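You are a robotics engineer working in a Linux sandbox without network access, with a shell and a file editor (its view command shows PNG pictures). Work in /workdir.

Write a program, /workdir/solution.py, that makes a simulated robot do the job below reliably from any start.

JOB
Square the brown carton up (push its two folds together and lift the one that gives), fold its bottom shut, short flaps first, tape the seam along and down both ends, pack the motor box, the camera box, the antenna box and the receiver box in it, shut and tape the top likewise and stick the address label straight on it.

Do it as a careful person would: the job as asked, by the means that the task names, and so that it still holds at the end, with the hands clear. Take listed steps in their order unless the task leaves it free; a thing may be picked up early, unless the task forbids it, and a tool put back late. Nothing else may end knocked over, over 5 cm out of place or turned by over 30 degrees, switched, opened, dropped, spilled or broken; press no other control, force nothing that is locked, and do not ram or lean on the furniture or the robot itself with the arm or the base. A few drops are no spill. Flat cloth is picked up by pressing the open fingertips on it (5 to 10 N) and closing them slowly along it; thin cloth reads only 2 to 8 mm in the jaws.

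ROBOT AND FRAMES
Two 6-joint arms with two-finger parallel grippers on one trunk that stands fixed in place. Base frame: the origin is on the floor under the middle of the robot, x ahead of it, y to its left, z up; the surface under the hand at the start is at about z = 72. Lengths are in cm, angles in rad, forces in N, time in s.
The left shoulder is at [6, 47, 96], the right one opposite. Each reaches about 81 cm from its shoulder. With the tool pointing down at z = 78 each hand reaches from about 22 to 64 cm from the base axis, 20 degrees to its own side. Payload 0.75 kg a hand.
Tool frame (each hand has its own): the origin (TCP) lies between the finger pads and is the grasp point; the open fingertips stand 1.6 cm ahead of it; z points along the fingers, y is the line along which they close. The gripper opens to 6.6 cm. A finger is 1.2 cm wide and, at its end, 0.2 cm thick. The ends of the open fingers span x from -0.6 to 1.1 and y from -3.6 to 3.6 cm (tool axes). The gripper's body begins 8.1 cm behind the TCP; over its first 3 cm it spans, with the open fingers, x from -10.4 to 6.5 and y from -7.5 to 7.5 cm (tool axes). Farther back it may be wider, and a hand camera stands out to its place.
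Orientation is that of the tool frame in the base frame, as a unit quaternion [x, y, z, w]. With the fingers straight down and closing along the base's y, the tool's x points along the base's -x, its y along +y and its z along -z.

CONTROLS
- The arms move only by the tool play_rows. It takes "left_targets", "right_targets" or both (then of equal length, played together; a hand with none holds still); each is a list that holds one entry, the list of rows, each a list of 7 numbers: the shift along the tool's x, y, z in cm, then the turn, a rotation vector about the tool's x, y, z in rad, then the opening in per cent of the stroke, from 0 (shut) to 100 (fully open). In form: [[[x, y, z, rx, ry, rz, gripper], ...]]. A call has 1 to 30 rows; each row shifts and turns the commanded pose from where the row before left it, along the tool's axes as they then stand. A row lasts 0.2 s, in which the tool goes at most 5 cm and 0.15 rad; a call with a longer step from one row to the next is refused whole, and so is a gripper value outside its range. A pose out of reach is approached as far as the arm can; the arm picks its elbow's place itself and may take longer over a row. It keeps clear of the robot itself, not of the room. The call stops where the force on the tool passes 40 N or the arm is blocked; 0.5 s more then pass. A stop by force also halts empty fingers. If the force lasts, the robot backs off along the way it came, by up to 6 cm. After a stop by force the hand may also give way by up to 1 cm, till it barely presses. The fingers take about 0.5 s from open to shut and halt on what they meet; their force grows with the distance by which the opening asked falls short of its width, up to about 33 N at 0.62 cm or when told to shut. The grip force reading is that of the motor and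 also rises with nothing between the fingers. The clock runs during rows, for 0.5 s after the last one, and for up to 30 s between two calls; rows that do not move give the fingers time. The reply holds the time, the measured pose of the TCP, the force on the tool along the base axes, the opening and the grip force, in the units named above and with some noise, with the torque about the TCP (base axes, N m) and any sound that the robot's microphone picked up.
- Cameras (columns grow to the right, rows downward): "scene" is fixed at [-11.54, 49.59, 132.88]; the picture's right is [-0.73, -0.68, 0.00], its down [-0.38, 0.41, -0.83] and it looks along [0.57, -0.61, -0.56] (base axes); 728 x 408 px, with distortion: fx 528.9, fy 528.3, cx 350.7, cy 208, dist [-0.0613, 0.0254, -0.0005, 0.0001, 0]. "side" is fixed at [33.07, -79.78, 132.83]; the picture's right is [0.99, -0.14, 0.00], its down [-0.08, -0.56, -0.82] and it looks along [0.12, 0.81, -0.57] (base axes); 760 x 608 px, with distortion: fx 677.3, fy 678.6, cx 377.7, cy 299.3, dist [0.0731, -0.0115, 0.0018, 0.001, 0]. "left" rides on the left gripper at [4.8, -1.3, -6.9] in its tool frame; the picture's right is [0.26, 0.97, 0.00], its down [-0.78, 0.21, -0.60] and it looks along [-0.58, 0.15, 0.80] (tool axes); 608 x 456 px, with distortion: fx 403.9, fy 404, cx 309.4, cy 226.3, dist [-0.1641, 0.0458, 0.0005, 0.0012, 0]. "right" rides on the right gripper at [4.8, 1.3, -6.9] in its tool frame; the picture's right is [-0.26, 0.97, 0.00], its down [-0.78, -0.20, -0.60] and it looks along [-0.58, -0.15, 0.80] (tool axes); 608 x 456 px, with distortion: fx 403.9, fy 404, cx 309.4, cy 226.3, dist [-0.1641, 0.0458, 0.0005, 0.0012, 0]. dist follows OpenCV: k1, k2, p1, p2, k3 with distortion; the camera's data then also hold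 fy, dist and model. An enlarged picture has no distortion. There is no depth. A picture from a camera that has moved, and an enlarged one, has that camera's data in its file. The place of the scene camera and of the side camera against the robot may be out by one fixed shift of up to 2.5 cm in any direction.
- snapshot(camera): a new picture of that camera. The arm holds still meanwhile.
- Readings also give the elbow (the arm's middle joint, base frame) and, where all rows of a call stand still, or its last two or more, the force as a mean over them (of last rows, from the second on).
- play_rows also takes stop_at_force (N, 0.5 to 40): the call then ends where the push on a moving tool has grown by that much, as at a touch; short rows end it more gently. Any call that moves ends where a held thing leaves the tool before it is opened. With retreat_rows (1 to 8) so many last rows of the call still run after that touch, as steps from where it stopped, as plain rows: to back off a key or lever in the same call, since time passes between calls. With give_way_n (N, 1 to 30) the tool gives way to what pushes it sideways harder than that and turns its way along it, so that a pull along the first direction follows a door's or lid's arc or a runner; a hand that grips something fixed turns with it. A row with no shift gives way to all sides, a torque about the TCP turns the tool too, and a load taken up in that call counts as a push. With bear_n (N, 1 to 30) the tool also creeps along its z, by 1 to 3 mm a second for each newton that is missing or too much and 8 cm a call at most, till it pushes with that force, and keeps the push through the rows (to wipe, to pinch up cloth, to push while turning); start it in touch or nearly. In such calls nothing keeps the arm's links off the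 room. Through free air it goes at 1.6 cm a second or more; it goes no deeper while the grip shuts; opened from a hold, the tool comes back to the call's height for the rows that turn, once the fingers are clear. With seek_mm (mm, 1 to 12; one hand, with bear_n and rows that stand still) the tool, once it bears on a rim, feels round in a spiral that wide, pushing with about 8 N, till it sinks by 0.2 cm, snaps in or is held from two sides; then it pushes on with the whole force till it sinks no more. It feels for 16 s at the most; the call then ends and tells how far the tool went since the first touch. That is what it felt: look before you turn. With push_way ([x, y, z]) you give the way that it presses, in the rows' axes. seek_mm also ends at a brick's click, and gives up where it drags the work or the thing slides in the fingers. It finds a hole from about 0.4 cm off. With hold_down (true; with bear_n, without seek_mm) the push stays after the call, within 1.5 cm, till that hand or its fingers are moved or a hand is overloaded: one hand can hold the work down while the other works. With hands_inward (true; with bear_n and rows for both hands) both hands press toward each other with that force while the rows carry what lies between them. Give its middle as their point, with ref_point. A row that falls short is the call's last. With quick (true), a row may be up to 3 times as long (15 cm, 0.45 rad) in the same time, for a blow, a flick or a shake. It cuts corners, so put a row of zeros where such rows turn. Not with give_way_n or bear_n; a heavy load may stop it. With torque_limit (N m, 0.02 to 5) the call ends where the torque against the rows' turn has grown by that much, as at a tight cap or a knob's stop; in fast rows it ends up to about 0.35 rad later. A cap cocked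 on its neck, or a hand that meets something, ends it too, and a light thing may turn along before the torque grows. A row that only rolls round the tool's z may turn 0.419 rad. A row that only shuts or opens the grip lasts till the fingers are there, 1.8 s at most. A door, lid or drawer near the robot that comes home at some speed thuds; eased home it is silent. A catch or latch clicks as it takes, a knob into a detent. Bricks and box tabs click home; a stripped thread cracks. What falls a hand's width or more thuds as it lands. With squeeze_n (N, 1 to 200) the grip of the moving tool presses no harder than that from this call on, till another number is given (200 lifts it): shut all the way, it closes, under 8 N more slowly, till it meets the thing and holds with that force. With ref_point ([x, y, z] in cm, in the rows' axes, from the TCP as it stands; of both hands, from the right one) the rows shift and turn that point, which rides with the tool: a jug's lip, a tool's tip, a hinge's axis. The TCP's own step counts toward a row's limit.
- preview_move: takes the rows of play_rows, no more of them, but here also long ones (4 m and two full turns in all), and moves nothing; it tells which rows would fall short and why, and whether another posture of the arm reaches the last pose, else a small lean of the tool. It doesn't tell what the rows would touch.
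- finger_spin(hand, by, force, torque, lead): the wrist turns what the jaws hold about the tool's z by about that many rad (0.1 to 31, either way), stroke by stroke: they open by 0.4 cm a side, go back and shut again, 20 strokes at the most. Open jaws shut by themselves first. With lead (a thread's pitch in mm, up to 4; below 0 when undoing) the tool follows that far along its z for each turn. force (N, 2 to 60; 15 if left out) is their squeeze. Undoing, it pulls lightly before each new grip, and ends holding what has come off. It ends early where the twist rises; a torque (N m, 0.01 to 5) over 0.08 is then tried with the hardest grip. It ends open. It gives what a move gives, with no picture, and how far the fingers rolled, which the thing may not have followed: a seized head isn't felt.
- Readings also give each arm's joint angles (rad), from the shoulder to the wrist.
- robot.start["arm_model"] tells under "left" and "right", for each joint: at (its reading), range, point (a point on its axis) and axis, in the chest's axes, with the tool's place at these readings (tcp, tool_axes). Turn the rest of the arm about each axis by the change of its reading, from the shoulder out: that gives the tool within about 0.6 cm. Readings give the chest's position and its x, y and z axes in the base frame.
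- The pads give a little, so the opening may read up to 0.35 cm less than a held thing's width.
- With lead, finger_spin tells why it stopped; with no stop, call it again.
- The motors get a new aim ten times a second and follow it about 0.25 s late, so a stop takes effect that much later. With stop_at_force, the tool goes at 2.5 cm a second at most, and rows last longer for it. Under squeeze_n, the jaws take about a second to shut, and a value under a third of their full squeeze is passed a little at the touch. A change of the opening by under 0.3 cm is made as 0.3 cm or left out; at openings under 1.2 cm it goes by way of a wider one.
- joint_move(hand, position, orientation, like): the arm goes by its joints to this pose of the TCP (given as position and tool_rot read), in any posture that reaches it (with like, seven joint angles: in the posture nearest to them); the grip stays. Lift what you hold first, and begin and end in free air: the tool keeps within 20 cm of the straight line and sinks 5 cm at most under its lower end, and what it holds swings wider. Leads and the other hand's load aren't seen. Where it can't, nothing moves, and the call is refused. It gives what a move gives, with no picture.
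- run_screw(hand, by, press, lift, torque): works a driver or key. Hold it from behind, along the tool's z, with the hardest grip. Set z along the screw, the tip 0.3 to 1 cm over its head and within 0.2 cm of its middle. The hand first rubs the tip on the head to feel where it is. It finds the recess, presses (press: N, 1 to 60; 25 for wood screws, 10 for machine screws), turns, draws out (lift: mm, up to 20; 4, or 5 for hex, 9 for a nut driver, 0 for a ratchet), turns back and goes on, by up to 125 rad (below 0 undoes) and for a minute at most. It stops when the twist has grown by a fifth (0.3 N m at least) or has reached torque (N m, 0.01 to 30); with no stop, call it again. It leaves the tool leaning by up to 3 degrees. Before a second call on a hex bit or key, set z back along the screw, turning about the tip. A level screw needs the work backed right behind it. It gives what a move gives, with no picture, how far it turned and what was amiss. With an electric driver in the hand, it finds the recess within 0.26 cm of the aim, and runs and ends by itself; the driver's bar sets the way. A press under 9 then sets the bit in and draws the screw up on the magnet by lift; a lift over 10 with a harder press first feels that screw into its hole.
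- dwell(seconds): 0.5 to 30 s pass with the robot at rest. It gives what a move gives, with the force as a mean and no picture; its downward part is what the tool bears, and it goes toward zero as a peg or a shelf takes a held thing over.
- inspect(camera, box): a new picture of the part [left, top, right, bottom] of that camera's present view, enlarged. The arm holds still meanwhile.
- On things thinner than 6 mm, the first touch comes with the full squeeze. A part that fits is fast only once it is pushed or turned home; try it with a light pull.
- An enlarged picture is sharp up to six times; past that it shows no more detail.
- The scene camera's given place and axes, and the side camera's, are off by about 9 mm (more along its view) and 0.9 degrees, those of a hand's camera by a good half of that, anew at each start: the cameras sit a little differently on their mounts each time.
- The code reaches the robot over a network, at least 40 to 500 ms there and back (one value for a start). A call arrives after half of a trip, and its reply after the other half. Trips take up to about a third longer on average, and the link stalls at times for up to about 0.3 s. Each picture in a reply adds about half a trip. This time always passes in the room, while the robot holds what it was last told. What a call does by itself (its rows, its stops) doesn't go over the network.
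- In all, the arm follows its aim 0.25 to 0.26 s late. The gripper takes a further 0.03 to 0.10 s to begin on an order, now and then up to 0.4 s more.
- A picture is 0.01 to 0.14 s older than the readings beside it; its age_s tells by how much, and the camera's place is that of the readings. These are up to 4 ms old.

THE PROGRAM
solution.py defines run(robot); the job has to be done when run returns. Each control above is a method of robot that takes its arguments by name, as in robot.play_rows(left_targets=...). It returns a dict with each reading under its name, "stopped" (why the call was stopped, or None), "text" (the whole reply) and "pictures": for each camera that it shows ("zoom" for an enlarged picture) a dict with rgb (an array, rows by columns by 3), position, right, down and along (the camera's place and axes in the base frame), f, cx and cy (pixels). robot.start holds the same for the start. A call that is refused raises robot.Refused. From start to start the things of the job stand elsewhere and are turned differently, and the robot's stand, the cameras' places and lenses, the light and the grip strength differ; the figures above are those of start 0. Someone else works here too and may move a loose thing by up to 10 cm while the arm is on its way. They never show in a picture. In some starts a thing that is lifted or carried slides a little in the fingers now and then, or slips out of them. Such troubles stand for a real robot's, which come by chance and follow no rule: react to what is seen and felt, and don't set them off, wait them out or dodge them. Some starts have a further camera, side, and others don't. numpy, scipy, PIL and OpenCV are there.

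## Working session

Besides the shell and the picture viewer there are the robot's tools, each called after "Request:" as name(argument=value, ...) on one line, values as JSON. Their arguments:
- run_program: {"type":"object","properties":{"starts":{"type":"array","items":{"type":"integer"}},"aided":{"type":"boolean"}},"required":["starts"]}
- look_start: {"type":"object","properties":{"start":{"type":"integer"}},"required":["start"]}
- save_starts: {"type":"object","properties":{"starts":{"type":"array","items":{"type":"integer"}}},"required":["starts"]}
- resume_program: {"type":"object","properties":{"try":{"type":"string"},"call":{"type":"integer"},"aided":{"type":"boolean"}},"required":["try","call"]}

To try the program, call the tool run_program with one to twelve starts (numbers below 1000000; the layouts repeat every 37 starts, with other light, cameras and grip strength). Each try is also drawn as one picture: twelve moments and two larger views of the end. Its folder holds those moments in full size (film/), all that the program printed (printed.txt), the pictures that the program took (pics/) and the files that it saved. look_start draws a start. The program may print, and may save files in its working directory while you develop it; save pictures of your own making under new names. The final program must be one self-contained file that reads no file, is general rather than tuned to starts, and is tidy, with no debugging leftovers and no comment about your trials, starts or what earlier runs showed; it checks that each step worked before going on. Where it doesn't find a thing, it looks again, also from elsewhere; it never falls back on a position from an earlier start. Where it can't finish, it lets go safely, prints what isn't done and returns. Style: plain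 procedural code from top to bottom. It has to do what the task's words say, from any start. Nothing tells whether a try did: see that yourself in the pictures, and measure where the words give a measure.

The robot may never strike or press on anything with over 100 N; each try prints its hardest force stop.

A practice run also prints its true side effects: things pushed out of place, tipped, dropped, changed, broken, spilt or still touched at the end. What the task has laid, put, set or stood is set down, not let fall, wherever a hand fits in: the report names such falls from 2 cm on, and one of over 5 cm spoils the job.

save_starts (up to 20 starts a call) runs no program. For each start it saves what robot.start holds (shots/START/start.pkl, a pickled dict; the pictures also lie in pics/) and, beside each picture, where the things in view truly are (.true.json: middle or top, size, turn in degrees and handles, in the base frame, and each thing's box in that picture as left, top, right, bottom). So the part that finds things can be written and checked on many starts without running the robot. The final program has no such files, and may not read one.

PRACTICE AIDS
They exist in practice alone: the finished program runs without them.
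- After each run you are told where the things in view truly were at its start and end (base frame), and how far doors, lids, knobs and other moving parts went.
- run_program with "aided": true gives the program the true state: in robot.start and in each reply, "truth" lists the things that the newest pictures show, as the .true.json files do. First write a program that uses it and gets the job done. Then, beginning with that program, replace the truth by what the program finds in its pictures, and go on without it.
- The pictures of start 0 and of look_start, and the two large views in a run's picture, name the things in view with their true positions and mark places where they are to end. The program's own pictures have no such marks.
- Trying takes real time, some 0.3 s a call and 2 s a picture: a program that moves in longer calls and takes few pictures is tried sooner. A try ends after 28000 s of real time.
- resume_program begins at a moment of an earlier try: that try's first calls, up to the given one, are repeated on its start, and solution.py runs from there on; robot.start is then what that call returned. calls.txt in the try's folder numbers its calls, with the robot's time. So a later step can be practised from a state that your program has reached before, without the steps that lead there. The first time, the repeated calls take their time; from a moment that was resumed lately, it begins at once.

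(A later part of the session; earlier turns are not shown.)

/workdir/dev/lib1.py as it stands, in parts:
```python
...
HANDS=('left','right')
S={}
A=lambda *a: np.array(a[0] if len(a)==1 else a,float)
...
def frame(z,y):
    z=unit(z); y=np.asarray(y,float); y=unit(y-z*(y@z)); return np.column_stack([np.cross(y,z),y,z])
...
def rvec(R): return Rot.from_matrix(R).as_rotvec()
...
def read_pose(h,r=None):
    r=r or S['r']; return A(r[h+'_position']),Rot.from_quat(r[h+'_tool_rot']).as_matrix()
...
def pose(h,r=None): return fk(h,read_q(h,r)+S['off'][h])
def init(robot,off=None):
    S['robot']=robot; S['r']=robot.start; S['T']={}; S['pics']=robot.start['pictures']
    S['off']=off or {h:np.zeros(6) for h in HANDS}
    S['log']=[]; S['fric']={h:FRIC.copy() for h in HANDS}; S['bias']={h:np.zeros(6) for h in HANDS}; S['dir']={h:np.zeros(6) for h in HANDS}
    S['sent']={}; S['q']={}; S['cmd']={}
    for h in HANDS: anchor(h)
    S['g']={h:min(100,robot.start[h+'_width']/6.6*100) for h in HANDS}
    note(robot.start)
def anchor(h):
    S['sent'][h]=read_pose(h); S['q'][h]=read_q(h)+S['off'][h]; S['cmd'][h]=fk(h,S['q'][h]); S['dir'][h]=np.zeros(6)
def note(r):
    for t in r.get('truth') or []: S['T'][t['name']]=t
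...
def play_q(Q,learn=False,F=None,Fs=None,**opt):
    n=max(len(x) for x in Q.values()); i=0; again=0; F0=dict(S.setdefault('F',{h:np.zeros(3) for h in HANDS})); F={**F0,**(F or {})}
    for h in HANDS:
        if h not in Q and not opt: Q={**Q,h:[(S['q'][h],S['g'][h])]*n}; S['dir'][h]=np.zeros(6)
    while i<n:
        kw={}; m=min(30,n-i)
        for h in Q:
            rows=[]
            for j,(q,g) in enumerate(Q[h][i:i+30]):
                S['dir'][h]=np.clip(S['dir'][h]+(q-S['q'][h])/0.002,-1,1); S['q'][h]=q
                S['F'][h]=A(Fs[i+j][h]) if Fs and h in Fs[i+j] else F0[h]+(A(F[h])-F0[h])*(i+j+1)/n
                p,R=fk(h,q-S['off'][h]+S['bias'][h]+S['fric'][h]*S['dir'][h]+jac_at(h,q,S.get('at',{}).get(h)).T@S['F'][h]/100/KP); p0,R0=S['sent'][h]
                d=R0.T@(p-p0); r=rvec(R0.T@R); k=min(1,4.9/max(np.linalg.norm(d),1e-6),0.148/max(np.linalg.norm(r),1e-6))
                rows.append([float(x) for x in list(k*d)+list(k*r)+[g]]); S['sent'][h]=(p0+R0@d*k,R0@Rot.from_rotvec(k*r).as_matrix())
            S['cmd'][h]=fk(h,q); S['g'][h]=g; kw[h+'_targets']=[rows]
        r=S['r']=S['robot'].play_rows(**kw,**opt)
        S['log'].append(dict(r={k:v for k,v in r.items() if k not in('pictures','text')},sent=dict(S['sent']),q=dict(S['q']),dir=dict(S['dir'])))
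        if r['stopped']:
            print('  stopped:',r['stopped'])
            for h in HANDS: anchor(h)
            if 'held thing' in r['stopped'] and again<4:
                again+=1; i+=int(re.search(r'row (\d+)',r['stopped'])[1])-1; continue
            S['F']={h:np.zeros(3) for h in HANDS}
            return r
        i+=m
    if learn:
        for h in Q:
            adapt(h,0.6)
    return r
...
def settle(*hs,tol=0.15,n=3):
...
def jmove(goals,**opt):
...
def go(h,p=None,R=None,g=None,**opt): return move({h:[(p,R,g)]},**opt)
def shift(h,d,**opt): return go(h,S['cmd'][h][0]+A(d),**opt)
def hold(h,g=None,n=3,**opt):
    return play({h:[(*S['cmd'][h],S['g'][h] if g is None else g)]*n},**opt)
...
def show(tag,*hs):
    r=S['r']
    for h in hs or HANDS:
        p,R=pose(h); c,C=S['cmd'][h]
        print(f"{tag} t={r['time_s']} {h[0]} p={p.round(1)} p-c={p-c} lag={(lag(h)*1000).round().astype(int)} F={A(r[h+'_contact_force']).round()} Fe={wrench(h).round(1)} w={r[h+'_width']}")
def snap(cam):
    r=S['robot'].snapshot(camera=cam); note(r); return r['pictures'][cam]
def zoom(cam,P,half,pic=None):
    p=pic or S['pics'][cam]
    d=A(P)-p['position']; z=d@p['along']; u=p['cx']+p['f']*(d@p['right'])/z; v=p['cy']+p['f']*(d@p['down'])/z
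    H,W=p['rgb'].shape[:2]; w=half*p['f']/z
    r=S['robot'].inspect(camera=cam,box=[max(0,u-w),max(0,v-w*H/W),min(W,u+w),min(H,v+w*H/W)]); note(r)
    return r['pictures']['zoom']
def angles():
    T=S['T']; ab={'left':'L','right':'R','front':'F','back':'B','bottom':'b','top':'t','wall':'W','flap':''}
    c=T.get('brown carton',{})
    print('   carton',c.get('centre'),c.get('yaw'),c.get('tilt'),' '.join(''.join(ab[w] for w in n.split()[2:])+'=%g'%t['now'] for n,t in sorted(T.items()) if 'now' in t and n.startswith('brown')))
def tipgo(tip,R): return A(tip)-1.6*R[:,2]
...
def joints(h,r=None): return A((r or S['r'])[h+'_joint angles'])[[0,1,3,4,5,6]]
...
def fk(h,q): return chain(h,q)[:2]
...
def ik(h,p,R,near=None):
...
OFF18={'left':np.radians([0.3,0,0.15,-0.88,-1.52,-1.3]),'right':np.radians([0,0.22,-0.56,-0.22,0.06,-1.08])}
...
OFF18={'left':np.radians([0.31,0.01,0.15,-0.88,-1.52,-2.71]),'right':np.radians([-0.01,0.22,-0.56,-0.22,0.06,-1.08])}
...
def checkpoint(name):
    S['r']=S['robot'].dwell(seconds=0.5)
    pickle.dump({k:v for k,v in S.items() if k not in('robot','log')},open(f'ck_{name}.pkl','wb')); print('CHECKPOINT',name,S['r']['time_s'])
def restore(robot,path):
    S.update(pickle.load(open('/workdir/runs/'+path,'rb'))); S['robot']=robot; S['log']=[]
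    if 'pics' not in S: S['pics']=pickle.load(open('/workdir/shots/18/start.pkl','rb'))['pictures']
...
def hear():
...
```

Request:
resume_program(try="045_start18", call=332, aided=true)

```text
start 18: the program ran to its end; ended at 594 s after 64 calls; force stops 0; side effects: ct label is still touched; ct camera is still touched; ct antenna is still touched; ct receiver is still touched; antenna box was let fall 5 cm into its place; picture: runs/046_start18/film.png
truly, at the start (base frame, cm): brown carton middle [41.5, -1.5, 72.2], turned -90.0 degrees; motor box middle [36.5, 33.3, 74.0], turned 87.0 degrees; brown carton inside top [37.0, -1.5, 79.8], turned -90.0 degrees; camera box middle [29.5, 20.0, 73.8], turned -96.0 degrees; antenna box middle [44.6, 27.9, 73.4], turned 112.0 degrees; receiver box middle [38.5, 18.8, 73.2], turned -4.0 degrees; address label middle [51.8, 27.0, 79.5], turned -90.0 degrees; brown carton left bottom flap middle [33.0, 2.0, 72.8], turned to 0.0 degrees (shut 90.0, open 0.0); label feeder middle [55.6, 27.0, 75.7], turned -90.0 degrees; brown carton front bottom flap middle [32.6, -1.5, 72.2], turned to 0.0 degrees (shut 90.0, open 0.0); brown carton left wall middle [41.5, 2.0, 72.8], turned to 2.0 degrees (shut 90.0, open 0.0); brown carton back bottom flap middle [32.6, -16.5, 73.1], turned to 0.0 degrees (shut 90.0, open 0.0); brown carton back wall middle [41.5, -16.5, 73.1], turned to 178.0 degrees (shut 90.0, open 0.0); brown carton left top flap middle [50.0, 2.0, 72.8], turned to 0.0 degrees (shut 90.0, open 0.0); brown carton front top flap middle [50.4, -1.5, 72.2], turned to 0.0 degrees (shut 90.0, open 0.0); brown carton back top flap middle [50.4, -16.5, 73.1], turned to 0.0 degrees (shut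 90.0, open 0.0)
truly, at the end (base frame, cm): brown carton middle [46.1, -10.4, 84.6], turned 89.0 degrees; motor box middle [34.7, 33.7, 74.0], turned 71.0 degrees; brown carton inside top [38.4, -10.3, 89.1], turned 89.0 degrees; camera box middle [9.7, 9.9, 85.1], turned -180.0 degrees; antenna box middle [4.2, 18.2, 86.3], turned 170.0 degrees; receiver box middle [9.9, 19.8, 84.5], turned 0.0 degrees; address label middle [49.3, 26.3, 85.9], turned -88.0 degrees; brown carton left bottom flap middle [38.5, -17.4, 88.6], turned to 100.3 degrees (shut 90.0, open 0.0); brown carton left wall middle [38.3, -21.2, 84.6], turned to 87.6 degrees (shut 90.0, open 0.0); label feeder middle [55.6, 27.0, 75.7], turned -90.0 degrees; brown carton front bottom flap middle [42.3, -10.4, 89.9], turned to 87.0 degrees (shut 90.0, open 0.0); brown carton back bottom flap middle [34.6, -9.7, 89.9], turned to 87.1 degrees (shut 90.0, open 0.0); brown carton left top flap middle [38.3, -21.2, 76.1], turned to 0.0 degrees (shut 90.0, open 0.0); brown carton back wall middle [30.8, -9.6, 84.6], turned to 92.4 degrees (shut 90.0, open 0.0); brown carton right wall middle [38.5, 1.2, 84.6], turned to 87.6 degrees (shut 90.0, open 0.0); brown carton right bottom flap middle [38.4, -2.6, 88.9], turned to 96.8 degrees (shut 90.0, open 0.0)
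truly, parts that move: brown carton left bottom flap turns from 90 (shut) to 0 (open) degrees: 0 at the start, 0 to 100.3 on the way, 100.3 at the end; brown carton front bottom flap turns from 90 (shut) to 0 (open) degrees: 0 at the start, 0 to 87 on the way, 87 at the end; brown carton left wall turns from 90 (shut) to 0 (open) degrees: 2 at the start, 2 to 87.6 on the way, 87.6 at the end; brown carton back bottom flap turns from 90 (shut) to 0 (open) degrees: 0 at the start, 0 to 87.1 on the way, 87.1 at the end; brown carton back wall turns from 90 (shut) to 0 (open) degrees: 178 at the start, 92.4 to 178 on the way, 92.4 at the end; brown carton left top flap turns from 90 (shut) to 0 (open) degrees: 0 at the start, 0 to 0 on the way, 0 at the end; brown carton front top flap turns from 90 (shut) to 0 (open) degrees: 0 at the start, 0 to 0 on the way, 0 at the end; brown carton back top flap turns from 90 (shut) to 0 (open) degrees: 0 at the start, 0 to 4.7 on the way, 4.7 at the end
{'name': 'antenna box', 'centre': [44.6, 27.9, 73.4], 'size': [9.2, 3.8, 2.8], 'yaw': 112.0, 'tilt': 0, 'foot_top_z': [72.0, 74.8]}
grip t=515.4 l p=[43.5 30.7 75.5] p-c=[ 0.13 -0.12  0.16] lag=[ -4   5  -3 -14   9   1] F=[-7.  3.  4.] Fe=[ 5.4 -3.  -2.5] w=3.67
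set t=528.1 l p=[ 2.7 18.1 93.8] p-c=[ 4.4  -1.94  7.04] lag=[ 189  165   95  -51 -153  395] F=[-3. -8. -0.] Fe=[62.1 67.4 11.9] w=3.67
[4.3, 18.2, 86.3]
{'name': 'motor box', 'centre': [34.7, 33.7, 74.0], 'size': [5.2, 5.2, 4.0], 'yaw': 71.0, 'tilt': 0, 'foot_top_z': [72.0, 76.0]}
grip t=544.8 l p=[37.  31.6 81.1] p-c=[ 2.3  -2.05  5.53] lag=[ -15   39  224  -25 -378    7] F=[ 3. -1.  3.] Fe=[-125.    54.   255.1] w=0.0
set t=557.6 l p=[ 2.2  8.5 93.7] p-c=[ 3.17 -1.53  6.74] lag=[ 120   37  196  -66 -291  211] F=[ 1. -2.  5.] Fe=[ 34.5 111.  159.6] w=0.0
[34.7, 33.7, 74.0]
CHECKPOINT parked 563.0
{'name': 'address label', 'centre': [51.8, 27.0, 79.5], 'size': [6.0, 9.0, 0.0], 'yaw': -90.0, 'tilt': 0, 'foot_top_z': [79.4, 79.6]}
pinch t=582.4 l p=[47.8 24.8 80.7] p-c=[ 0.6  -2.15  0.82] lag=[ -3 129  42 -87 301 216] F=[-5.  1.  3.] Fe=[  2.5  -1.3 -97.2] w=0.01
CHECKPOINT pinch 584.6
pull t=586.0 l p=[47.8 24.2 83.1] p-c=[ 1.52 -2.83  1.72] lag=[   3  147   90 -135  342  283] F=[  7.  -4. -11.] Fe=[  -1.6    1.6 -109.5] w=0.01
{'name': 'address label', 'centre': [51.5, 26.3, 81.3], 'size': [6.0, 9.0, 0.0], 'yaw': -90.0, 'tilt': 24, 'foot_top_z': [79.5, 83.1]}
pull t=587.9 l p=[47.1 24.1 84.8] p-c=[ 1.81 -2.9   1.9 ] lag=[  10  147  107 -146  347  308] F=[  7.  -6. -11.] Fe=[   2.6    0.9 -114. ] w=0.01
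{'name': 'address label', 'centre': [50.6, 26.2, 82.5], 'size': [6.0, 9.0, 0.0], 'yaw': -88.0, 'tilt': 31, 'foot_top_z': [80.1, 84.8]}
pull t=589.8 l p=[46.4 24.1 86.5] p-c=[ 2.13 -2.87  2.11] lag=[  22  145  120 -147  343  332] F=[  8.  -5. -10.] Fe=[  10.5   -1.4 -116.3] w=0.01
{'name': 'address label', 'centre': [50.0, 26.2, 84.2], 'size': [6.0, 9.0, 0.0], 'yaw': -88.0, 'tilt': 31, 'foot_top_z': [81.9, 86.5]}
pull t=591.7 l p=[45.7 24.2 88.2] p-c=[ 2.5  -2.79  2.32] lag=[  36  145  136 -154  346  357] F=[ 8. -7. -9.] Fe=[  20.    -3.9 -121.7] w=0.01
{'name': 'address label', 'centre': [49.3, 26.3, 85.9], 'size': [6.0, 9.0, 0.0], 'yaw': -88.0, 'tilt': 31, 'foot_top_z': [83.6, 88.2]}
CHECKPOINT label 594.1
```

```bash
cd /workdir; sed -n 328,350p runs/046_start18/calls.txt | cut -c1-220; python3 - <<'E'
import pickle,numpy as np
np.set_printoptions(precision=2,suppress=True,linewidth=200)
L=pickle.load(open('runs/046_start18/log.pkl','rb'))
for x in L[:16]:
    r=x['r']; print(r['time_s'],r['left_position'],x['sent']['left'][0],np.array(r['left_joint angles']),x['q']['left'],[k for k in r if k not in L[0]['r']])
print(L[0]['r'].keys())
E
```

```text
328 497.1 s play_rows
329 498.7 s play_rows
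330 501.2 s play_rows
331 502.6 s play_rows
332 502.9 s snapshot
333 506.7 s play_rows
334 508.5 s play_rows
335 509.7 s play_rows
336 510.8 s play_rows
337 511.8 s play_rows
338 513.6 s play_rows
339 515.4 s play_rows
340 516.6 s play_rows
341 518.7 s play_rows
342 523.1 s play_rows
343 524.1 s play_rows
344 525.1 s play_rows
345 526.1 s play_rows
346 527.1 s play_rows
347 528.1 s play_rows
348 530.2 s play_rows
349 531.7 s play_rows
350 532.0 s snapshot
506.7 [40.1, 36.92, 91.77] [40.2  37.54 92.09] [ 0.05  0.02  0.    2.13  0.56  0.92 -1.4 ] [ 0.05  0.01  2.12  0.5   0.89 -1.43] []
508.5 [42.29, 31.76, 80.14] [42.82 32.67 79.84] [ 0.2   0.36  0.    2.13  0.79  0.57 -1.59] [ 0.2   0.36  2.13  0.74  0.53 -1.62] []
509.7 [42.62, 32.53, 80.1] [42.86 33.57 80.37] [ 0.19  0.36  0.    2.13  0.77  0.55 -1.58] [ 0.2   0.36  2.13  0.74  0.53 -1.62] []
510.8 [42.12, 32.34, 80.13] [42.34 33.35 80.09] [ 0.19  0.36  0.    2.13  0.76  0.57 -1.58] [ 0.2   0.36  2.13  0.74  0.53 -1.62] []
511.8 [42.57, 32.45, 80.14] [42.85 33.58 80.08] [ 0.19  0.36  0.    2.13  0.77  0.55 -1.58] [ 0.2   0.36  2.13  0.74  0.53 -1.62] []
513.6 [43.34, 30.55, 75.71] [43.75 31.5  75.3 ] [ 0.24  0.51  0.    2.09  0.93  0.46 -1.7 ] [ 0.24  0.51  2.09  0.9   0.44 -1.74] []
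515.4 [43.37, 30.5, 75.68] [43.75 31.5  75.3 ] [ 0.24  0.51  0.    2.09  0.92  0.46 -1.7 ] [ 0.24  0.51  2.09  0.9   0.44 -1.74] ['left_mean force', 'right_mean force']
516.6 [39.39, 30.39, 76.71] [39.64 31.43 76.84] [ 0.27  0.41  0.    2.24  1.04  0.42 -1.8 ] [ 0.28  0.41  2.24  1.01  0.39 -1.84] []
518.7 [38.96, 31.29, 91.33] [39.63 31.74 91.96] [ 0.26  0.01  0.    2.15  0.49  0.8  -1.17] [ 0.28  0.01  2.13  0.48  0.79 -1.22] []
523.1 [2.87, 18.59, 93.84] [-0.66 19.45 94.75] [ 1.9  -0.05  0.    2.1  -0.34  1.28  1.98] [ 2.1  -0.04  2.1  -0.37  1.32  2.24] ['left hand out of reach, approached as far as the arm can']
524.1 [2.82, 18.55, 93.89] [-2.24 20.25 88.37] [ 1.91 -0.06  0.    2.1  -0.34  1.28  1.99] [ 2.1   0.07  2.19 -0.4   1.14  2.32] ['left hand out of reach, approached as far as the arm can']
525.1 [2.84, 18.54, 93.89] [-1.15 22.17 84.98] [ 1.91 -0.06  0.    2.1  -0.34  1.27  1.99] [ 2.1   0.07  2.19 -0.4   1.14  2.32] ['left hand out of reach, approached as far as the arm can']
526.1 [2.84, 18.55, 93.88] [-1.15 22.17 84.98] [ 1.91 -0.06  0.    2.1  -0.34  1.27  1.99] [ 2.1   0.07  2.19 -0.4   1.14  2.32] ['left_mean force', 'right_mean force']
527.1 [2.85, 18.56, 93.88] [-1.15 22.17 84.98] [ 1.91 -0.06  0.    2.1  -0.34  1.27  1.99] [ 2.1   0.07  2.19 -0.4   1.14  2.32] ['left_mean force', 'right_mean force']
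528.1 [2.85, 18.57, 93.87] [-1.08 22.35 83.55] [ 1.91 -0.06  0.    2.1  -0.34  1.27  1.99] [ 2.1   0.11  2.2  -0.41  1.09  2.34] ['left hand out of reach, approached as far as the arm can']
530.2 [2.85, 18.58, 93.87] [-1.08 22.35 83.55] [ 1.91 -0.06  0.    2.1  -0.34  1.27  1.99] [ 2.1   0.11  2.2  -0.41  1.09  2.34] ['left_mean force', 'right_mean force']
dict_keys(['stopped', 'time_s', 'left_position', 'left_tool_rot', 'left_contact_force', 'left_wrist_torque', 'left_width', 'left_grasp_force', 'left_joint angles', 'left_elbow', 'right_position', 'right_tool_rot', 'right_contact_force', 'right_wrist_torque', 'right_width', 'right_grasp_force', 'right_joint angles', 'right_elbow', "left joints allow a turn about the tool's z of", "right joints allow a turn about the tool's z of", 'chest position', 'chest axes', 'stops so far', 'truth'])
```

```bash
cd /workdir; python3 - <<'E'
import pickle,numpy as np,sys
sys.path.insert(0,'dev'); import lib1 as L
np.set_printoptions(precision=2,suppress=True,linewidth=200)
G=pickle.load(open('runs/046_start18/log.pkl','rb'))
def T(p,R): M=np.eye(4); M[:3,:3]=R; M[:3,3]=p; return M
off=np.eye(4)
for x in G[9:]:
    r=x['r']; k=[k for k in r if 'reach' in k]; m=T(*L.read_pose('left',r)); s=T(*x['sent']['left'])
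    c=off@s
    print(r['time_s'],m[:3,3],c[:3,3]-m[:3,3],L.rvec(c[:3,:3]@m[:3,:3].T),[(r[a]) for a in k])
    if k: off=m@np.linalg.inv(s)
s=pickle.load(open('shots/18/start.pkl','rb')); print(s['arm_model']['left']); print(G[9]['r'])
E
```

```text
523.1 [ 2.87 18.59 93.84] [-3.53  0.86  0.91] [-0.12 -0.09  0.11] ["row 18 (row 18: the arm would meet the robot's body; short by 1.7 cm and 0.087 rad)"]
524.1 [ 2.82 18.55 93.89] [-1.96  1.81 -6.1 ] [ 0.01 -0.01 -0.06] ["row 1 (row 1: the arm would meet the robot's body; short by 4.0 cm and 0.052 rad)"]
525.1 [ 2.84 18.54 93.89] [ 0.84  2.23 -3.27] [ 0.08 -0.04 -0.03] ["row 1 (row 1: the arm would meet the robot's body; short by 3.5 cm and 0.087 rad)"]
526.1 [ 2.84 18.55 93.88] [ 0.   -0.01  0.01] [ 0. -0. -0.] []
527.1 [ 2.85 18.56 93.88] [-0.01 -0.02  0.01] [ 0. -0. -0.] []
528.1 [ 2.85 18.57 93.87] [-0.14  0.18 -1.4 ] [ 0.  0. -0.] ["row 1 (row 1: the arm would meet the robot's body; short by 0.4 cm and 0.0 rad)"]
530.2 [ 2.85 18.58 93.87] [-0.   -0.01  0.  ] [-0.  0. -0.] []
531.7 [  2.63  17.07 102.73] [ 0.16 -0.22  0.48] [-0.02  0.01  0.01] []
535.8 [39.13 28.1  97.7 ] [ 0.38 -0.05  0.01] [-0.   -0.01  0.  ] []
537.6 [37.19 29.29 86.3 ] [-0.02  0.22 -0.46] [ 0.01  0.   -0.  ] []
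538.6 [37.61 30.97 86.29] [0.26 0.37 0.42] [ 0.   -0.02  0.01] []
539.7 [37.79 31.39 86.31] [0.37 0.3  0.59] [ 0.   -0.02  0.  ] []
540.8 [37.94 31.42 86.54] [0.39 0.34 0.54] [ 0.   -0.02  0.  ] []
542.8 [36.67 31.76 81.4 ] [-0.06  0.34 -0.4 ] [0.01 0.   0.  ] []
544.8 [36.6  31.76 81.26] [ 0.01  0.34 -0.26] [ 0.01 -0.    0.  ] []
546.0 [33.53 30.96 83.54] [0.14 0.22 0.24] [ 0.   -0.02  0.01] []
548.1 [36.21 30.84 98.06] [0.43 0.1  0.92] [ 0.   -0.03  0.  ] []
551.7 [  6.63   6.33 104.07] [ 0.13 -0.25 -0.14] [-0.  0. -0.] []
552.9 [ 2.56  7.24 98.46] [0.02 0.12 0.17] [-0.01  0.01  0.  ] []
554.0 [ 2.34  8.25 96.79] [-0.05  0.12 -0.68] [ 0.01 -0.   -0.  ] []
555.0 [ 2.28  8.48 95.92] [-0.04  0.14 -0.61] [0.01 0.   0.  ] []
556.0 [ 2.22  8.66 95.35] [-0.01  0.14 -0.59] [0.01 0.   0.  ] []
557.6 [ 2.1   8.91 93.87] [-0.07  0.09 -0.53] [0.01 0.01 0.  ] []
559.9 [ 2.09  8.92 93.86] [-0.06  0.08 -0.52] [0.01 0.01 0.  ] []
561.3 [  2.74   7.01 102.53] [ 0.32 -0.15  0.91] [-0.02  0.01  0.01] []
567.7 [ 37.73  18.76 101.01] [0.18 0.26 0.41] [-0.   -0.02 -0.  ] []
569.7 [44.65 20.64 86.93] [ 0.19  0.38 -0.49] [ 0.02 -0.01  0.  ] []
571.4 [44.83 22.15 82.67] [ 0.25  0.3  -0.38] [ 0.01 -0.    0.  ] []
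572.5 [45.57 23.75 82.4 ] [ 0.16  0.41 -0.26] [ 0.01 -0.01  0.01] []
573.5 [45.23 24.22 82.07] [ 0.18  0.51 -0.08] [ 0.01 -0.01  0.01] []
574.5 [45.14 24.61 81.91] [0.22 0.4  0.03] [ 0.01 -0.01  0.01] []
576.8 [48.7  23.59 81.03] [ 0.46  0.14 -0.04] [ 0.01 -0.01  0.  ] []
577.9 [48.46 24.35 80.7 ] [0.26 0.47 0.34] [ 0.   -0.01  0.01] []
578.9 [48.01 25.13 80.39] [0.38 0.4  0.72] [-0.01 -0.02  0.01] []
579.9 [48.03 25.34 80.34] [0.39 0.34 0.75] [-0.01 -0.02  0.01] []
582.4 [48.21 25.39 81.16] [ 0.21  0.29 -0.07] [ 0.01 -0.   -0.  ] []
586.0 [48.12 24.74 83.53] [0.12 0.1  0.76] [ 0.   -0.02 -0.  ] []
587.9 [47.4  24.68 85.2 ] [0.14 0.17 0.72] [ 0.   -0.02 -0.  ] []
589.8 [46.71 24.72 86.9 ] [0.13 0.15 0.64] [-0.   -0.01  0.  ] []
591.7 [46.07 24.82 88.59] [0.08 0.07 0.57] [ 0.   -0.02  0.01] []
{'at': [0.38903, -0.02321, 0.0, 1.94238, 0.00052, 1.23779, 0.38676], 'range': [[-3.05433, 3.05433], [-1.81514, 1.22173], [0.0, 0.0], [0.03491, 3.10669], [-3.05433, 3.05433], [-1.8326, 2.19911], [-3.05433, 3.05433]], 'point': [[6.0, 47.0, -4.81], [6.0, 47.0, 0.0], [6.0, 47.0, 0.0], [10.86, 45.01, 30.13], [28.26, 37.87, 23.3], [36.95, 34.31, 19.89], [36.8, 34.36, 9.42]], 'axis': [[0.0, 0.0, -1.0], [0.3794, 0.9252, 0.0], [0.0, 0.0, 0.0], [0.3794, 0.9252, 0.0], [-0.8697, 0.3566, 0.3413], [0.3792, 0.9253, -0.0005], [0.0143, -0.0053, 0.9999]], 'slides': [False, False, False, False, False, False, False], 'tcp': [36.68, 34.41, -0.08], 'tool_axes': [[-0.9999, 0.0014, 0.0135], [0.0014, 1.0, 0.0053], [-0.0135, 0.0053, -0.9999]]}
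{'stopped': None, 'time_s': 523.1, 'left_position': [2.87, 18.59, 93.84], 'left_tool_rot': [0.024, 0.983, 0.026, 0.178], 'left_contact_force': [0.5, 0.3, -7.5], 'left_wrist_torque': [-0.17, 0.26, -0.05], 'left_width': 3.67, 'left_grasp_force': 20.8, 'left_joint angles': [1.904, -0.054, 0.0, 2.101, -0.337, 1.276, 1.983], 'left_elbow': [4.62, 42.89, 126.31], 'left hand out of reach, approached as far as the arm can': "row 18 (row 18: the arm would meet the robot's body; short by 1.7 cm and 0.087 rad)", 'right_position': [40.74, -27.35, 95.76], 'right_tool_rot': [-0.627, 0.656, 0.303, 0.289], 'right_contact_force': [-0.3, -0.3, -0.5], 'right_wrist_torque': [-0.01, -0.05, -0.04], 'right_width': 0.0, 'right_grasp_force': 16.7, 'right_joint angles': [0.127, 0.131, 0.0, 2.012, 0.991, 1.124, -1.916], 'right_elbow': [15.81, -45.71, 125.0], "left joints allow a turn about the tool's z of": [2.443, -1.047], "right joints allow a turn about the tool's z of": [4.887, -1.047], 'chest position': [-0.01, -0.01, 95.99], 'chest axes': [[1.0, 0.0, 0.0], [0.0, 1.0, 0.0], [0.0, 0.0, 1.0]], 'stops so far': '1, the hardest at 40 N', 'truth': [{'name': 'brown carton', 'centre': [46.1, -10.4, 84.6], 'size': [22.0, 10.1, 0.4], 'yaw': 89.0, 'tilt': 90, 'foot_top_z': [79.6, 89.7]}, {'name': 'motor box', 'centre': [34.7, 33.7, 74.0], 'size': [5.2, 5.2, 4.0], 'yaw': 71.0, 'tilt': 0, 'foot_top_z': [72.0, 76.0]}, {'name': 'brown carton inside', 'top': [38.4, -10.3, 89.1], 'size': [20.8, 13.8], 'yaw': 89.0}, {'name': 'camera box', 'centre': [9.7, 9.9, 85.1], 'size': [5.6, 4.4, 3.6], 'yaw': -180.0, 'tilt': 0, 'foot_top_z': [83.3, 86.9]}, {'name': 'antenna box', 'centre': [5.4, 17.8, 91.2], 'size': [9.2, 3.8, 2.8], 'yaw': 175.0, 'tilt': 5, 'foot_top_z': [89.4, 93.0]}, {'name': 'receiver box', 'centre': [9.9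, 19.8, 84.5], 'size': [6.6, 4.4, 2.4], 'yaw': 0.0, 'tilt': 0, 'foot_top_z': [83.3, 85.7]}, {'name': 'address label', 'centre': [51.8, 27.0, 79.5], 'size': [6.0, 9.0, 0.0], 'yaw': -90.0, 'tilt': 0, 'foot_top_z': [79.4, 79.6]}, {'name': 'brown carton left bottom flap', 'centre': [38.5, -17.4, 88.6], 'handles': [[36.3, -14.4, 88.1]], 'moves': 'turns', 'axis': [-1.0, 0.05, 0.0], 'pivot': [38.3, -21.2, 89.3], 'now': 100.3, 'shut_open': [90.0, 0.0]}, {'name': 'brown carton left wall', 'centre': [38.3, -21.2, 84.6], 'moves': 'turns', 'axis': [0.0, 0.0, 1.0], 'pivot': [30.8, -20.6, 84.6], 'now': 87.6, 'shut_open': [90.0, 0.0]}, {'name': 'brown carton front bottom flap', 'centre': [42.3, -10.4, 89.9], 'handles': [[39.3, -13.9, 90.1]], 'moves': 'turns', 'axis': [-0.01, -1.0, 0.0], 'pivot': [46.1, -10.4, 89.7], 'now': 87.0, 'shut_open': [90.0, 0.0]}, {'name': 'brown carton back bottom flap', 'centre': [34.6, -9.7, 89.9], 'handles': [[37.6, -6.1, 90.1]], 'moves': 'turns', 'axis': [0.01, 1.0, 0.0], 'pivot': [30.8, -9.6, 89.7], 'now': 87.1, 'shut_open': [90.0, 0.0]}, {'name': 'brown carton left top flap', 'centre': [38.3, -21.2, 76.1], 'handles': [[38.3, -21.2, 73.2]], 'moves': 'turns', 'axis': [1.0, -0.05, 0.0], 'pivot': [38.3, -21.2, 80.0], 'now': 0.0, 'shut_open': [90.0, 0.0]}, {'name': 'brown carton back wall', 'centre': [30.8, -9.6, 84.6], 'moves': 'turns', 'axis': [0.0, 0.0, 1.0], 'pivot': [31.1, 1.4, 84.6], 'now': 92.4, 'shut_open': [90.0, 0.0]}, {'name': 'brown carton right bottom flap', 'centre': [38.4, -2.6, 88.9], 'handles': [[40.6, -5.7, 88.5]], 'moves': 'turns', 'axis': [1.0, -0.05, 0.0], 'pivot': [38.6, 1.2, 89.3], 'now': 96.8, 'shut_open': [90.0, 0.0]}, {'name': 'brown carton back top flap', 'centre': [31.1, -9.6, 75.8], 'handles': [[31.3, -9.6, 72.8]], 'moves': 'turns',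 'axis': [-0.01, -1.0, 0.0], 'pivot': [30.8, -9.6, 79.6], 'now': 4.7, 'shut_open': [90.0, 0.0]}, {'name': 'red tape gun', 'centre': [50.0, -45.6, 74.9], 'size': [30.7, 12.5, 5.8], 'yaw': -6.0, 'tilt': 0, 'foot_top_z': [72.0, 77.8], 'handles': [[40.5, -46.4, 74.9]]}]}
```

```bash
cd /workdir; tail -2 runs/046_start18/calls.txt; python3 - <<'E'
import re
s=open('dev/lib1.py').read()
s=s.replace("""        if r['stopped']:
            print('  stopped:'""","""        for h in HANDS:
            for k in r:
                if k.startswith(h+' hand out of reach'): print('  SHORT',h,r[k]); anchor(h); return r
        note(r)
        if r['stopped']:
            print('  stopped:'""")
open('dev/lib1.py','w').write(s)
E
cat > dev/e35.py <<'E'
def lab(tag):
    t=S['T']['address label']; print('  label',tag,t['centre'],t['yaw'],t['tilt'],t['foot_top_z'],'tip',pose('left')[0]+1.6*pose('left')[1][:,2],'w',S['r']['left_width'])
def main(robot):
    c0=pickle.load(open('/workdir/runs/046_start18/ck_label.pkl','rb'))
    init(robot,OFF18); S['T']=c0['T']; S['pics']=c0['pics']; S['at']={}; hear(); S['g']['right']=0; S['g']['left']=0
    shift('left',12*Z,learn=True); snap('left'); lab('up')
    p,R=pose('left'); t=S['T']['address label']; print(R.T@(A(t['centre'])-p),R[:,2],R[:,1])
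    M=A(38.4,-10.3,90.1); d=A(0,-1,0)
    b=np.radians(20); R=frame(d*np.cos(b)-Z*np.sin(b),Z); tip=M-3*d
    go('left',tipgo(tip+8*Z,R),R,learn=True); snap('left'); lab('over')
    go('left',tipgo(tip+3.5*Z,R),R,learn=True); settle('left'); snap('side'); lab('near')
    checkpoint('near')
    for z in (2.5,2,1.5,1,0.6):
        go('left',tipgo(tip+z*Z,R),v=0.5); lab(z); show('down','left')
    zoom('side',M,10); hold('left',15,3); lab('open'); zoom('side',M,10)
    for k in range(3):
        shift('left',-1*d,v=0.5); lab('back')
    zoom('side',M,10); shift('left',5*Z); lab('up'); snap('left')
    checkpoint('laid')
    R=frame(-Z,(0,1,0)); go('left',tipgo(M+10*Z,R),R,0,learn=True); snap('left')
    for s in (0,3,-3):
        go('left',tipgo(M+s*d+1*Z,R),learn=True); go('left',tipgo(M+s*d,R),F={'left':-6*Z},v=0.4); hold('left',n=3); show('press','left'); lab('press'); shift('left',2*Z,F={'left':0*Z})
    shift('left',5*Z); zoom('side',M,10); lab('end'); print(S['T'].keys())
E
dev/b dev/lib1.py dev/e35.py
```

```text
395 592.6 s snapshot
396 594.1 s dwell
01:58:30
```

Request:
resume_program(try="046_start18", call=396, aided=true)

```text
start 18: the program crashed; ended at 597 s after 2 calls; force stops 0; side effects: ct label is still touched; ct camera is still touched; ct antenna is still touched; ct receiver is still touched; antenna box was let fall 5 cm into its place; picture: runs/047_start18/film.png
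truly, at the start (base frame, cm): brown carton middle [41.5, -1.5, 72.2], turned -90.0 degrees; motor box middle [36.5, 33.3, 74.0], turned 87.0 degrees; brown carton inside top [37.0, -1.5, 79.8], turned -90.0 degrees; camera box middle [29.5, 20.0, 73.8], turned -96.0 degrees; antenna box middle [44.6, 27.9, 73.4], turned 112.0 degrees; receiver box middle [38.5, 18.8, 73.2], turned -4.0 degrees; address label middle [51.8, 27.0, 79.5], turned -90.0 degrees; brown carton left bottom flap middle [33.0, 2.0, 72.8], turned to 0.0 degrees (shut 90.0, open 0.0); label feeder middle [55.6, 27.0, 75.7], turned -90.0 degrees; brown carton front bottom flap middle [32.6, -1.5, 72.2], turned to 0.0 degrees (shut 90.0, open 0.0); brown carton left wall middle [41.5, 2.0, 72.8], turned to 2.0 degrees (shut 90.0, open 0.0); brown carton back bottom flap middle [32.6, -16.5, 73.1], turned to 0.0 degrees (shut 90.0, open 0.0); brown carton back wall middle [41.5, -16.5, 73.1], turned to 178.0 degrees (shut 90.0, open 0.0); brown carton left top flap middle [50.0, 2.0, 72.8], turned to 0.0 degrees (shut 90.0, open 0.0); brown carton front top flap middle [50.4, -1.5, 72.2], turned to 0.0 degrees (shut 90.0, open 0.0); brown carton back top flap middle [50.4, -16.5, 73.1], turned to 0.0 degrees (shut 90.0, open 0.0)
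truly, at the end (base frame, cm): brown carton middle [46.1, -10.4, 84.6], turned 89.0 degrees; motor box middle [34.7, 33.7, 74.0], turned 71.0 degrees; brown carton inside top [38.4, -10.3, 89.1], turned 89.0 degrees; camera box middle [9.7, 9.9, 85.1], turned -180.0 degrees; antenna box middle [4.2, 18.2, 86.3], turned 170.0 degrees; receiver box middle [9.9, 19.8, 84.5], turned 0.0 degrees; address label middle [49.0, 26.2, 98.2], turned -88.0 degrees; brown carton left bottom flap middle [38.5, -17.4, 88.6], turned to 100.3 degrees (shut 90.0, open 0.0); brown carton left wall middle [38.3, -21.2, 84.6], turned to 87.6 degrees (shut 90.0, open 0.0); brown carton front bottom flap middle [42.3, -10.4, 89.9], turned to 87.0 degrees (shut 90.0, open 0.0); brown carton back bottom flap middle [34.6, -9.7, 89.9], turned to 87.1 degrees (shut 90.0, open 0.0); brown carton left top flap middle [38.3, -21.2, 76.1], turned to 0.0 degrees (shut 90.0, open 0.0); brown carton back wall middle [30.8, -9.6, 84.6], turned to 92.4 degrees (shut 90.0, open 0.0); brown carton right bottom flap middle [38.4, -2.6, 88.9], turned to 96.8 degrees (shut 90.0, open 0.0); brown carton front top flap middle [46.1, -10.4, 75.8], turned to 0.2 degrees (shut 90.0, open 0.0); label feeder middle [55.6, 27.0, 75.7], turned -90.0 degrees
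truly, parts that move: brown carton left bottom flap turns from 90 (shut) to 0 (open) degrees: 0 at the start, 0 to 100.3 on the way, 100.3 at the end; brown carton front bottom flap turns from 90 (shut) to 0 (open) degrees: 0 at the start, 0 to 87 on the way, 87 at the end; brown carton left wall turns from 90 (shut) to 0 (open) degrees: 2 at the start, 2 to 87.6 on the way, 87.6 at the end; brown carton back bottom flap turns from 90 (shut) to 0 (open) degrees: 0 at the start, 0 to 87.1 on the way, 87.1 at the end; brown carton back wall turns from 90 (shut) to 0 (open) degrees: 178 at the start, 92.4 to 178 on the way, 92.4 at the end; brown carton left top flap turns from 90 (shut) to 0 (open) degrees: 0 at the start, 0 to 0 on the way, 0 at the end; brown carton front top flap turns from 90 (shut) to 0 (open) degrees: 0 at the start, 0 to 0.2 on the way, 0.2 at the end; brown carton back top flap turns from 90 (shut) to 0 (open) degrees: 0 at the start, 0 to 4.7 on the way, 4.7 at the end
  label up [49.0, 26.2, 98.2] -88.0 32 [95.8, 100.5] tip [46.97 24.23 99.81] w 0.01
[ 1.96 -0.81  4.07] [ 0.92 -0.02 -0.39] [ 0.39 -0.06  0.92]
Traceback (most recent call last):
  File "solution.py", line 209, in run
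    try: main(robot)
         ~~~~^^^^^^^
  File "solution.py", line 302, in main
    go('left',tipgo(tip+8*Z,R),R,learn=True); snap('left'); lab('over')
    ~~^^^^^^^^^^^^^^^^^^^^^^^^^^^^^^^^^^^^^^
  File "solution.py", line 122, in go
    def go(h,p=None,R=None,g=None,**opt): return move({h:[(p,R,g)]},**opt)
                                                 ~~~~^^^^^^^^^^^^^^^^^^^^^
  File "solution.py", line 109, in move
    return play(paths,**opt)
  File "solution.py", line 48, in play
    if margin(q)<0: raise Unreachable(f'{h} {p} {R[:,2]} {q}')
                    ^^^^^^^^^^^^^^^^^^^^^^^^^^^^^^^^^^^^^^^^^^
<run_path>.Unreachable: left [42.06  9.22 99.41] [ 0.64 -0.67 -0.38] [ 0.81  0.13  2.09 -3.1   0.26  1.52]
```

```bash
cd /workdir; python3 - <<'E'
s=open('dev/e35.py').read()
s=s.replace("tip=M-3*d\n    go('left',tipgo(tip+8*Z,R),R,learn=True);","tip=M-2.5*d-2*R[:,0]\n    print(S['q']['left'],ik('left',tipgo(tip+12*Z,R),R)); shift('left',A(-5,0,8)); jmove({'left':(tipgo(tip+16*Z,R),R,0)}); go('left',tipgo(tip+8*Z,R),R,learn=True);")
s=s.replace("go('left',tipgo(M+10*Z,R),R,0,learn=True)","shift('left',A(0,3,8)); jmove({'left':(tipgo(M+12*Z,R),R,0)},learn=True)")
open('dev/e35.py','w').write(s)
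E
dev/b dev/lib1.py dev/e35.py; python3 - <<'E'
import sys,pickle,numpy as np
sys.path.insert(0,'/workdir/dev'); import lib1 as L
from lib1 import *
c=pickle.load(open('/workdir/runs/046_start18/ck_label.pkl','rb')); r=c['r']
p,R=read_pose('left',r); q0=ik('left',p+A(-5,0,20),R,joints('left',r)); print(joints('left',r),q0)
d=A(0,-1,0);b=np.radians(20); R=frame(d*np.cos(b)-Z*np.sin(b),Z); tip=A(38.4,-10.3,90.1)-2.5*d-2*R[:,0]
for z in (16,8,0): print(ik('left',tipgo(tip+z*Z,R),R))
q1=ik('left',tipgo(tip+16*Z,R),R)
for k in np.linspace(0,1,8): print(fk('left',q0+(q1-q0)*k)[0])
E
```

```text
02:00:43
[ 0.8   0.35  2.26 -2.07  0.87  1.07] [ 0.93 -0.21  2.14 -1.36  0.87  0.14]
[ 0.85  0.4   1.44  1.34  0.69 -3.14]
[0.85 0.5  1.56 1.62 0.67 2.79]
[0.85 0.64 1.61 1.85 0.7  2.48]
[ 41.03  24.84 108.58]
[ 40.13  22.52 103.98]
[ 38.31  18.69 100.5 ]
[36.24 13.7  98.62]
[34.56  8.08 98.54]
[ 33.82   2.48 100.15]
[ 34.38  -2.49 103.06]
[ 36.4   -6.3  106.65]
```

```bash
cd /workdir; sed -i 's/M=A(38.4,-10.3,90.1); d=A(0,-1,0)/M=A(38.4,-6,90.1); d=A(1,0,0)/' dev/e35.py; dev/b dev/lib1.py dev/e35.py; python3 - <<'E'
import sys,pickle,numpy as np
sys.path.insert(0,'/workdir/dev'); import lib1 as L
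from lib1 import *
d=A(1,0,0);b=np.radians(20); R=frame(d*np.cos(b)-Z*np.sin(b),Z); tip=A(38.4,-6,90.1)-2.5*d-2*R[:,0]
for z in (16,8,0): print(ik('left',tipgo(tip+z*Z,R),R))
E
```

```text
02:00:56
[ 1.4   0.81  0.72 -1.21  1.42 -0.1 ]
[ 1.4   0.85  0.92 -1.25  1.34  0.13]
[ 1.4   0.95  0.99 -1.3   1.29  0.31]
```

Request:
resume_program(try="046_start18", call=396, aided=true)

```text
start 18: the program crashed; ended at 625 s after 25 calls; force stops 0; side effects: ct camera is still touched; ct antenna is still touched; ct receiver is still touched; antenna box was let fall 5 cm into its place; picture: runs/048_start18/film.png
truly, at the start (base frame, cm): brown carton middle [41.5, -1.5, 72.2], turned -90.0 degrees; motor box middle [36.5, 33.3, 74.0], turned 87.0 degrees; brown carton inside top [37.0, -1.5, 79.8], turned -90.0 degrees; camera box middle [29.5, 20.0, 73.8], turned -96.0 degrees; antenna box middle [44.6, 27.9, 73.4], turned 112.0 degrees; receiver box middle [38.5, 18.8, 73.2], turned -4.0 degrees; address label middle [51.8, 27.0, 79.5], turned -90.0 degrees; brown carton left bottom flap middle [33.0, 2.0, 72.8], turned to 0.0 degrees (shut 90.0, open 0.0); label feeder middle [55.6, 27.0, 75.7], turned -90.0 degrees; brown carton front bottom flap middle [32.6, -1.5, 72.2], turned to 0.0 degrees (shut 90.0, open 0.0); brown carton left wall middle [41.5, 2.0, 72.8], turned to 2.0 degrees (shut 90.0, open 0.0); brown carton back bottom flap middle [32.6, -16.5, 73.1], turned to 0.0 degrees (shut 90.0, open 0.0); brown carton back wall middle [41.5, -16.5, 73.1], turned to 178.0 degrees (shut 90.0, open 0.0); brown carton left top flap middle [50.0, 2.0, 72.8], turned to 0.0 degrees (shut 90.0, open 0.0); brown carton front top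 flap middle [50.4, -1.5, 72.2], turned to 0.0 degrees (shut 90.0, open 0.0); brown carton back top flap middle [50.4, -16.5, 73.1], turned to 0.0 degrees (shut 90.0, open 0.0)
truly, at the end (base frame, cm): brown carton middle [46.2, -9.5, 84.6], turned 92.0 degrees; motor box middle [34.7, 33.7, 74.0], turned 71.0 degrees; brown carton inside top [38.5, -9.7, 89.1], turned 92.0 degrees; camera box middle [9.7, 9.9, 85.1], turned -180.0 degrees; antenna box middle [4.2, 18.2, 86.3], turned 170.0 degrees; receiver box middle [9.9, 19.8, 84.5], turned 0.0 degrees; address label middle [38.2, -5.4, 90.2], turned -86.0 degrees; brown carton left bottom flap middle [38.9, -16.8, 88.6], turned to 100.2 degrees (shut 90.0, open 0.0); brown carton left wall middle [38.8, -20.6, 84.6], turned to 87.6 degrees (shut 90.0, open 0.0); brown carton back bottom flap middle [34.6, -9.2, 89.9], turned to 86.9 degrees (shut 90.0, open 0.0); brown carton right bottom flap middle [38.1, -2.0, 88.9], turned to 96.7 degrees (shut 90.0, open 0.0); brown carton front bottom flap middle [42.4, -9.6, 89.9], turned to 86.9 degrees (shut 90.0, open 0.0); brown carton back wall middle [30.8, -9.3, 84.6], turned to 92.4 degrees (shut 90.0, open 0.0); brown carton left top flap middle [38.8, -20.6, 76.1], turned to 0.0 degrees (shut 90.0, open 0.0); brown carton right wall middle [38.1, 1.8, 84.6], turned to 87.6 degrees (shut 90.0, open 0.0); brown carton back top flap middle [31.1, -9.3, 75.8], turned to 4.8 degrees (shut 90.0, open 0.0)
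truly, parts that move: brown carton left bottom flap turns from 90 (shut) to 0 (open) degrees: 0 at the start, 0 to 100.3 on the way, 100.2 at the end; brown carton front bottom flap turns from 90 (shut) to 0 (open) degrees: 0 at the start, 0 to 87 on the way, 86.9 at the end; brown carton left wall turns from 90 (shut) to 0 (open) degrees: 2 at the start, 2 to 87.6 on the way, 87.6 at the end; brown carton back bottom flap turns from 90 (shut) to 0 (open) degrees: 0 at the start, 0 to 87.1 on the way, 86.9 at the end; brown carton back wall turns from 90 (shut) to 0 (open) degrees: 178 at the start, 92.4 to 178 on the way, 92.4 at the end; brown carton left top flap turns from 90 (shut) to 0 (open) degrees: 0 at the start, 0 to 0 on the way, 0 at the end; brown carton front top flap turns from 90 (shut) to 0 (open) degrees: 0 at the start, 0 to 0.2 on the way, 0.2 at the end; brown carton back top flap turns from 90 (shut) to 0 (open) degrees: 0 at the start, 0 to 9.5 on the way, 4.8 at the end
bel over [37.8, -6.2, 95.9] -87.0 28 [93.7, 98.1] tip [35.62 -8.31 97.82] w 0.01
  label near [38.1, -5.9, 92.0] -87.0 24 [90.1, 93.8] tip [35.85 -8.03 93.49] w 0.01
CHECKPOINT near 606.2
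  label 2.5 [38.3, -5.9, 91.5] -88.0 18 [90.1, 92.9] tip [35.87 -8.09 92.53] w 0.01
down t=607.6 l p=[34.4 -8.1 93.1] p-c=[-0.03 -0.09 -0.08] lag=[-1 -4  3  4  0  5] F=[-0. -2.  4.] Fe=[ 0.1 -0.5  0.3] w=0.01
  label 2 [38.3, -5.9, 91.3] -88.0 14 [90.1, 92.4] tip [35.91 -8.1  92.09] w 0.01
down t=608.6 l p=[34.4 -8.1 92.6] p-c=[ 0.01 -0.1  -0.01] lag=[ 0 -4  5  3  0  8] F=[ 0. -2.  3.] Fe=[ 0.2 -0.5  0.2] w=0.01
  label 1.5 [38.4, -5.9, 91.0] -89.0 7 [90.1, 91.9] tip [35.86 -8.14 91.55] w 0.01
down t=609.8 l p=[34.4 -8.1 92.1] p-c=[-0.04 -0.14 -0.06] lag=[-1 -6  8  3 -1  8] F=[-0. -2.  5.] Fe=[-0.  -0.3  0.3] w=0.01
  label 1 [38.4, -5.9, 90.8] -89.0 1 [90.1, 91.5] tip [35.87 -8.11 91.1 ] w 0.01
down t=611.0 l p=[34.4 -8.1 91.6] p-c=[-0.03 -0.11 -0.  ] lag=[-1 -4  6  3 -2  5] F=[-1. -4.  3.] Fe=[-0.2  0.   0.5] w=0.01
  label 0.6 [38.5, -5.9, 90.7] -89.0 3 [90.2, 91.3] tip [35.93 -8.16 90.95] w 0.01
down t=612.1 l p=[34.4 -8.2 91.5] p-c=[ 0.02 -0.15  0.23] lag=[-1 -2  8  7 -2 10] F=[ 0. -2.  6.] Fe=[-0.1  0.   1. ] w=0.01
  label open [38.4, -6.0, 90.5] -89.0 3 [90.1, 90.9] tip [35.95 -8.15 91.1 ] w 0.95
  label back [37.6, -5.9, 90.6] -89.0 2 [90.4, 90.9] tip [35.19 -8.03 91.05] w 0.88
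  label back [36.8, -5.8, 90.7] -89.0 1 [90.5, 90.8] tip [34.41 -7.94 91.04] w 0.88
  label back [35.8, -5.8, 90.9] -89.0 2 [90.7, 91.0] tip [33.43 -7.93 91.11] w 0.88
  label up [38.2, -5.4, 90.2] -86.0 3 [90.1, 90.4] tip [33.13 -7.9  94.93] w 1.01
CHECKPOINT laid 623.3
Traceback (most recent call last):
  File "solution.py", line 209, in run
    try: main(robot)
         ~~~~^^^^^^^
  File "solution.py", line 312, in main
    R=frame(-Z,(0,1,0)); shift('left',A(0,3,8)); jmove({'left':(tipgo(M+12*Z,R),R,0)},learn=True); snap('left')
                                                 ~~~~~^^^^^^^^^^^^^^^^^^^^^^^^^^^^^^^^^^^^^^^^^^^
  File "solution.py", line 114, in jmove
    if margin(tq[h])<0: raise Unreachable(f'{h} {p} {R[:,2]} {tq[h]}')
                        ^^^^^^^^^^^^^^^^^^^^^^^^^^^^^^^^^^^^^^^^^^^^^^
<run_path>.Unreachable: left [ 38.4  -6.  103.7] [-0. -0. -1.] None
```

```bash
cd /workdir; tail -1 runs/048_start18/calls.txt; cat > dev/e36.py <<'E'
def lab(tag):
    t=S['T']['address label']; print('  label',tag,t)
def main(robot):
    restore(robot,'048_start18/ck_laid.pkl'); hear(); S['bias']['right']*=0
    shift('left',A(-3,10,8)); h='right'
    M=A(38.2,-5.4,90.2); d=A(1,0,0); R=frame(-Z+A(0.05,0.12,0),(0,1,0))
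    shift(h,8*Z); jmove({h:(tipgo(M+6*Z,R),R,0)},learn=True); snap(h); zoom('side',M,10)
    for s in (0,3,-3):
        go(h,tipgo(M+s*d+1*Z,R),learn=True); settle(h); go(h,tipgo(M+s*d,R),F={h:-6*Z},v=0.4); hold(h,n=3); show('press',h); lab('press'); shift(h,2*Z,F={h:0*Z}); zoom('side',M,10)
    shift(h,4*Z); zoom('side',M,10); lab('end'); print(S['T'].keys())
    go(h,tipgo(M+1*Z,R),learn=True); go(h,tipgo(M,R),F={h:-2*Z},v=0.4); shift(h,A(0,-2,0),v=0.5); lab('dragged'); angles(); shift(h,4*Z,F={h:0*Z}); zoom('side',M,10)
E
dev/b dev/lib1.py dev/e36.py;  python3 dev/mock.py 18 048_start18/ck_laid.pkl 2>&1 | grep -i -E "mock|error|unreach"
```

```text
421 624.7 s play_rows
02:03:50
MOCK OK 25 calls 652.9 s
```

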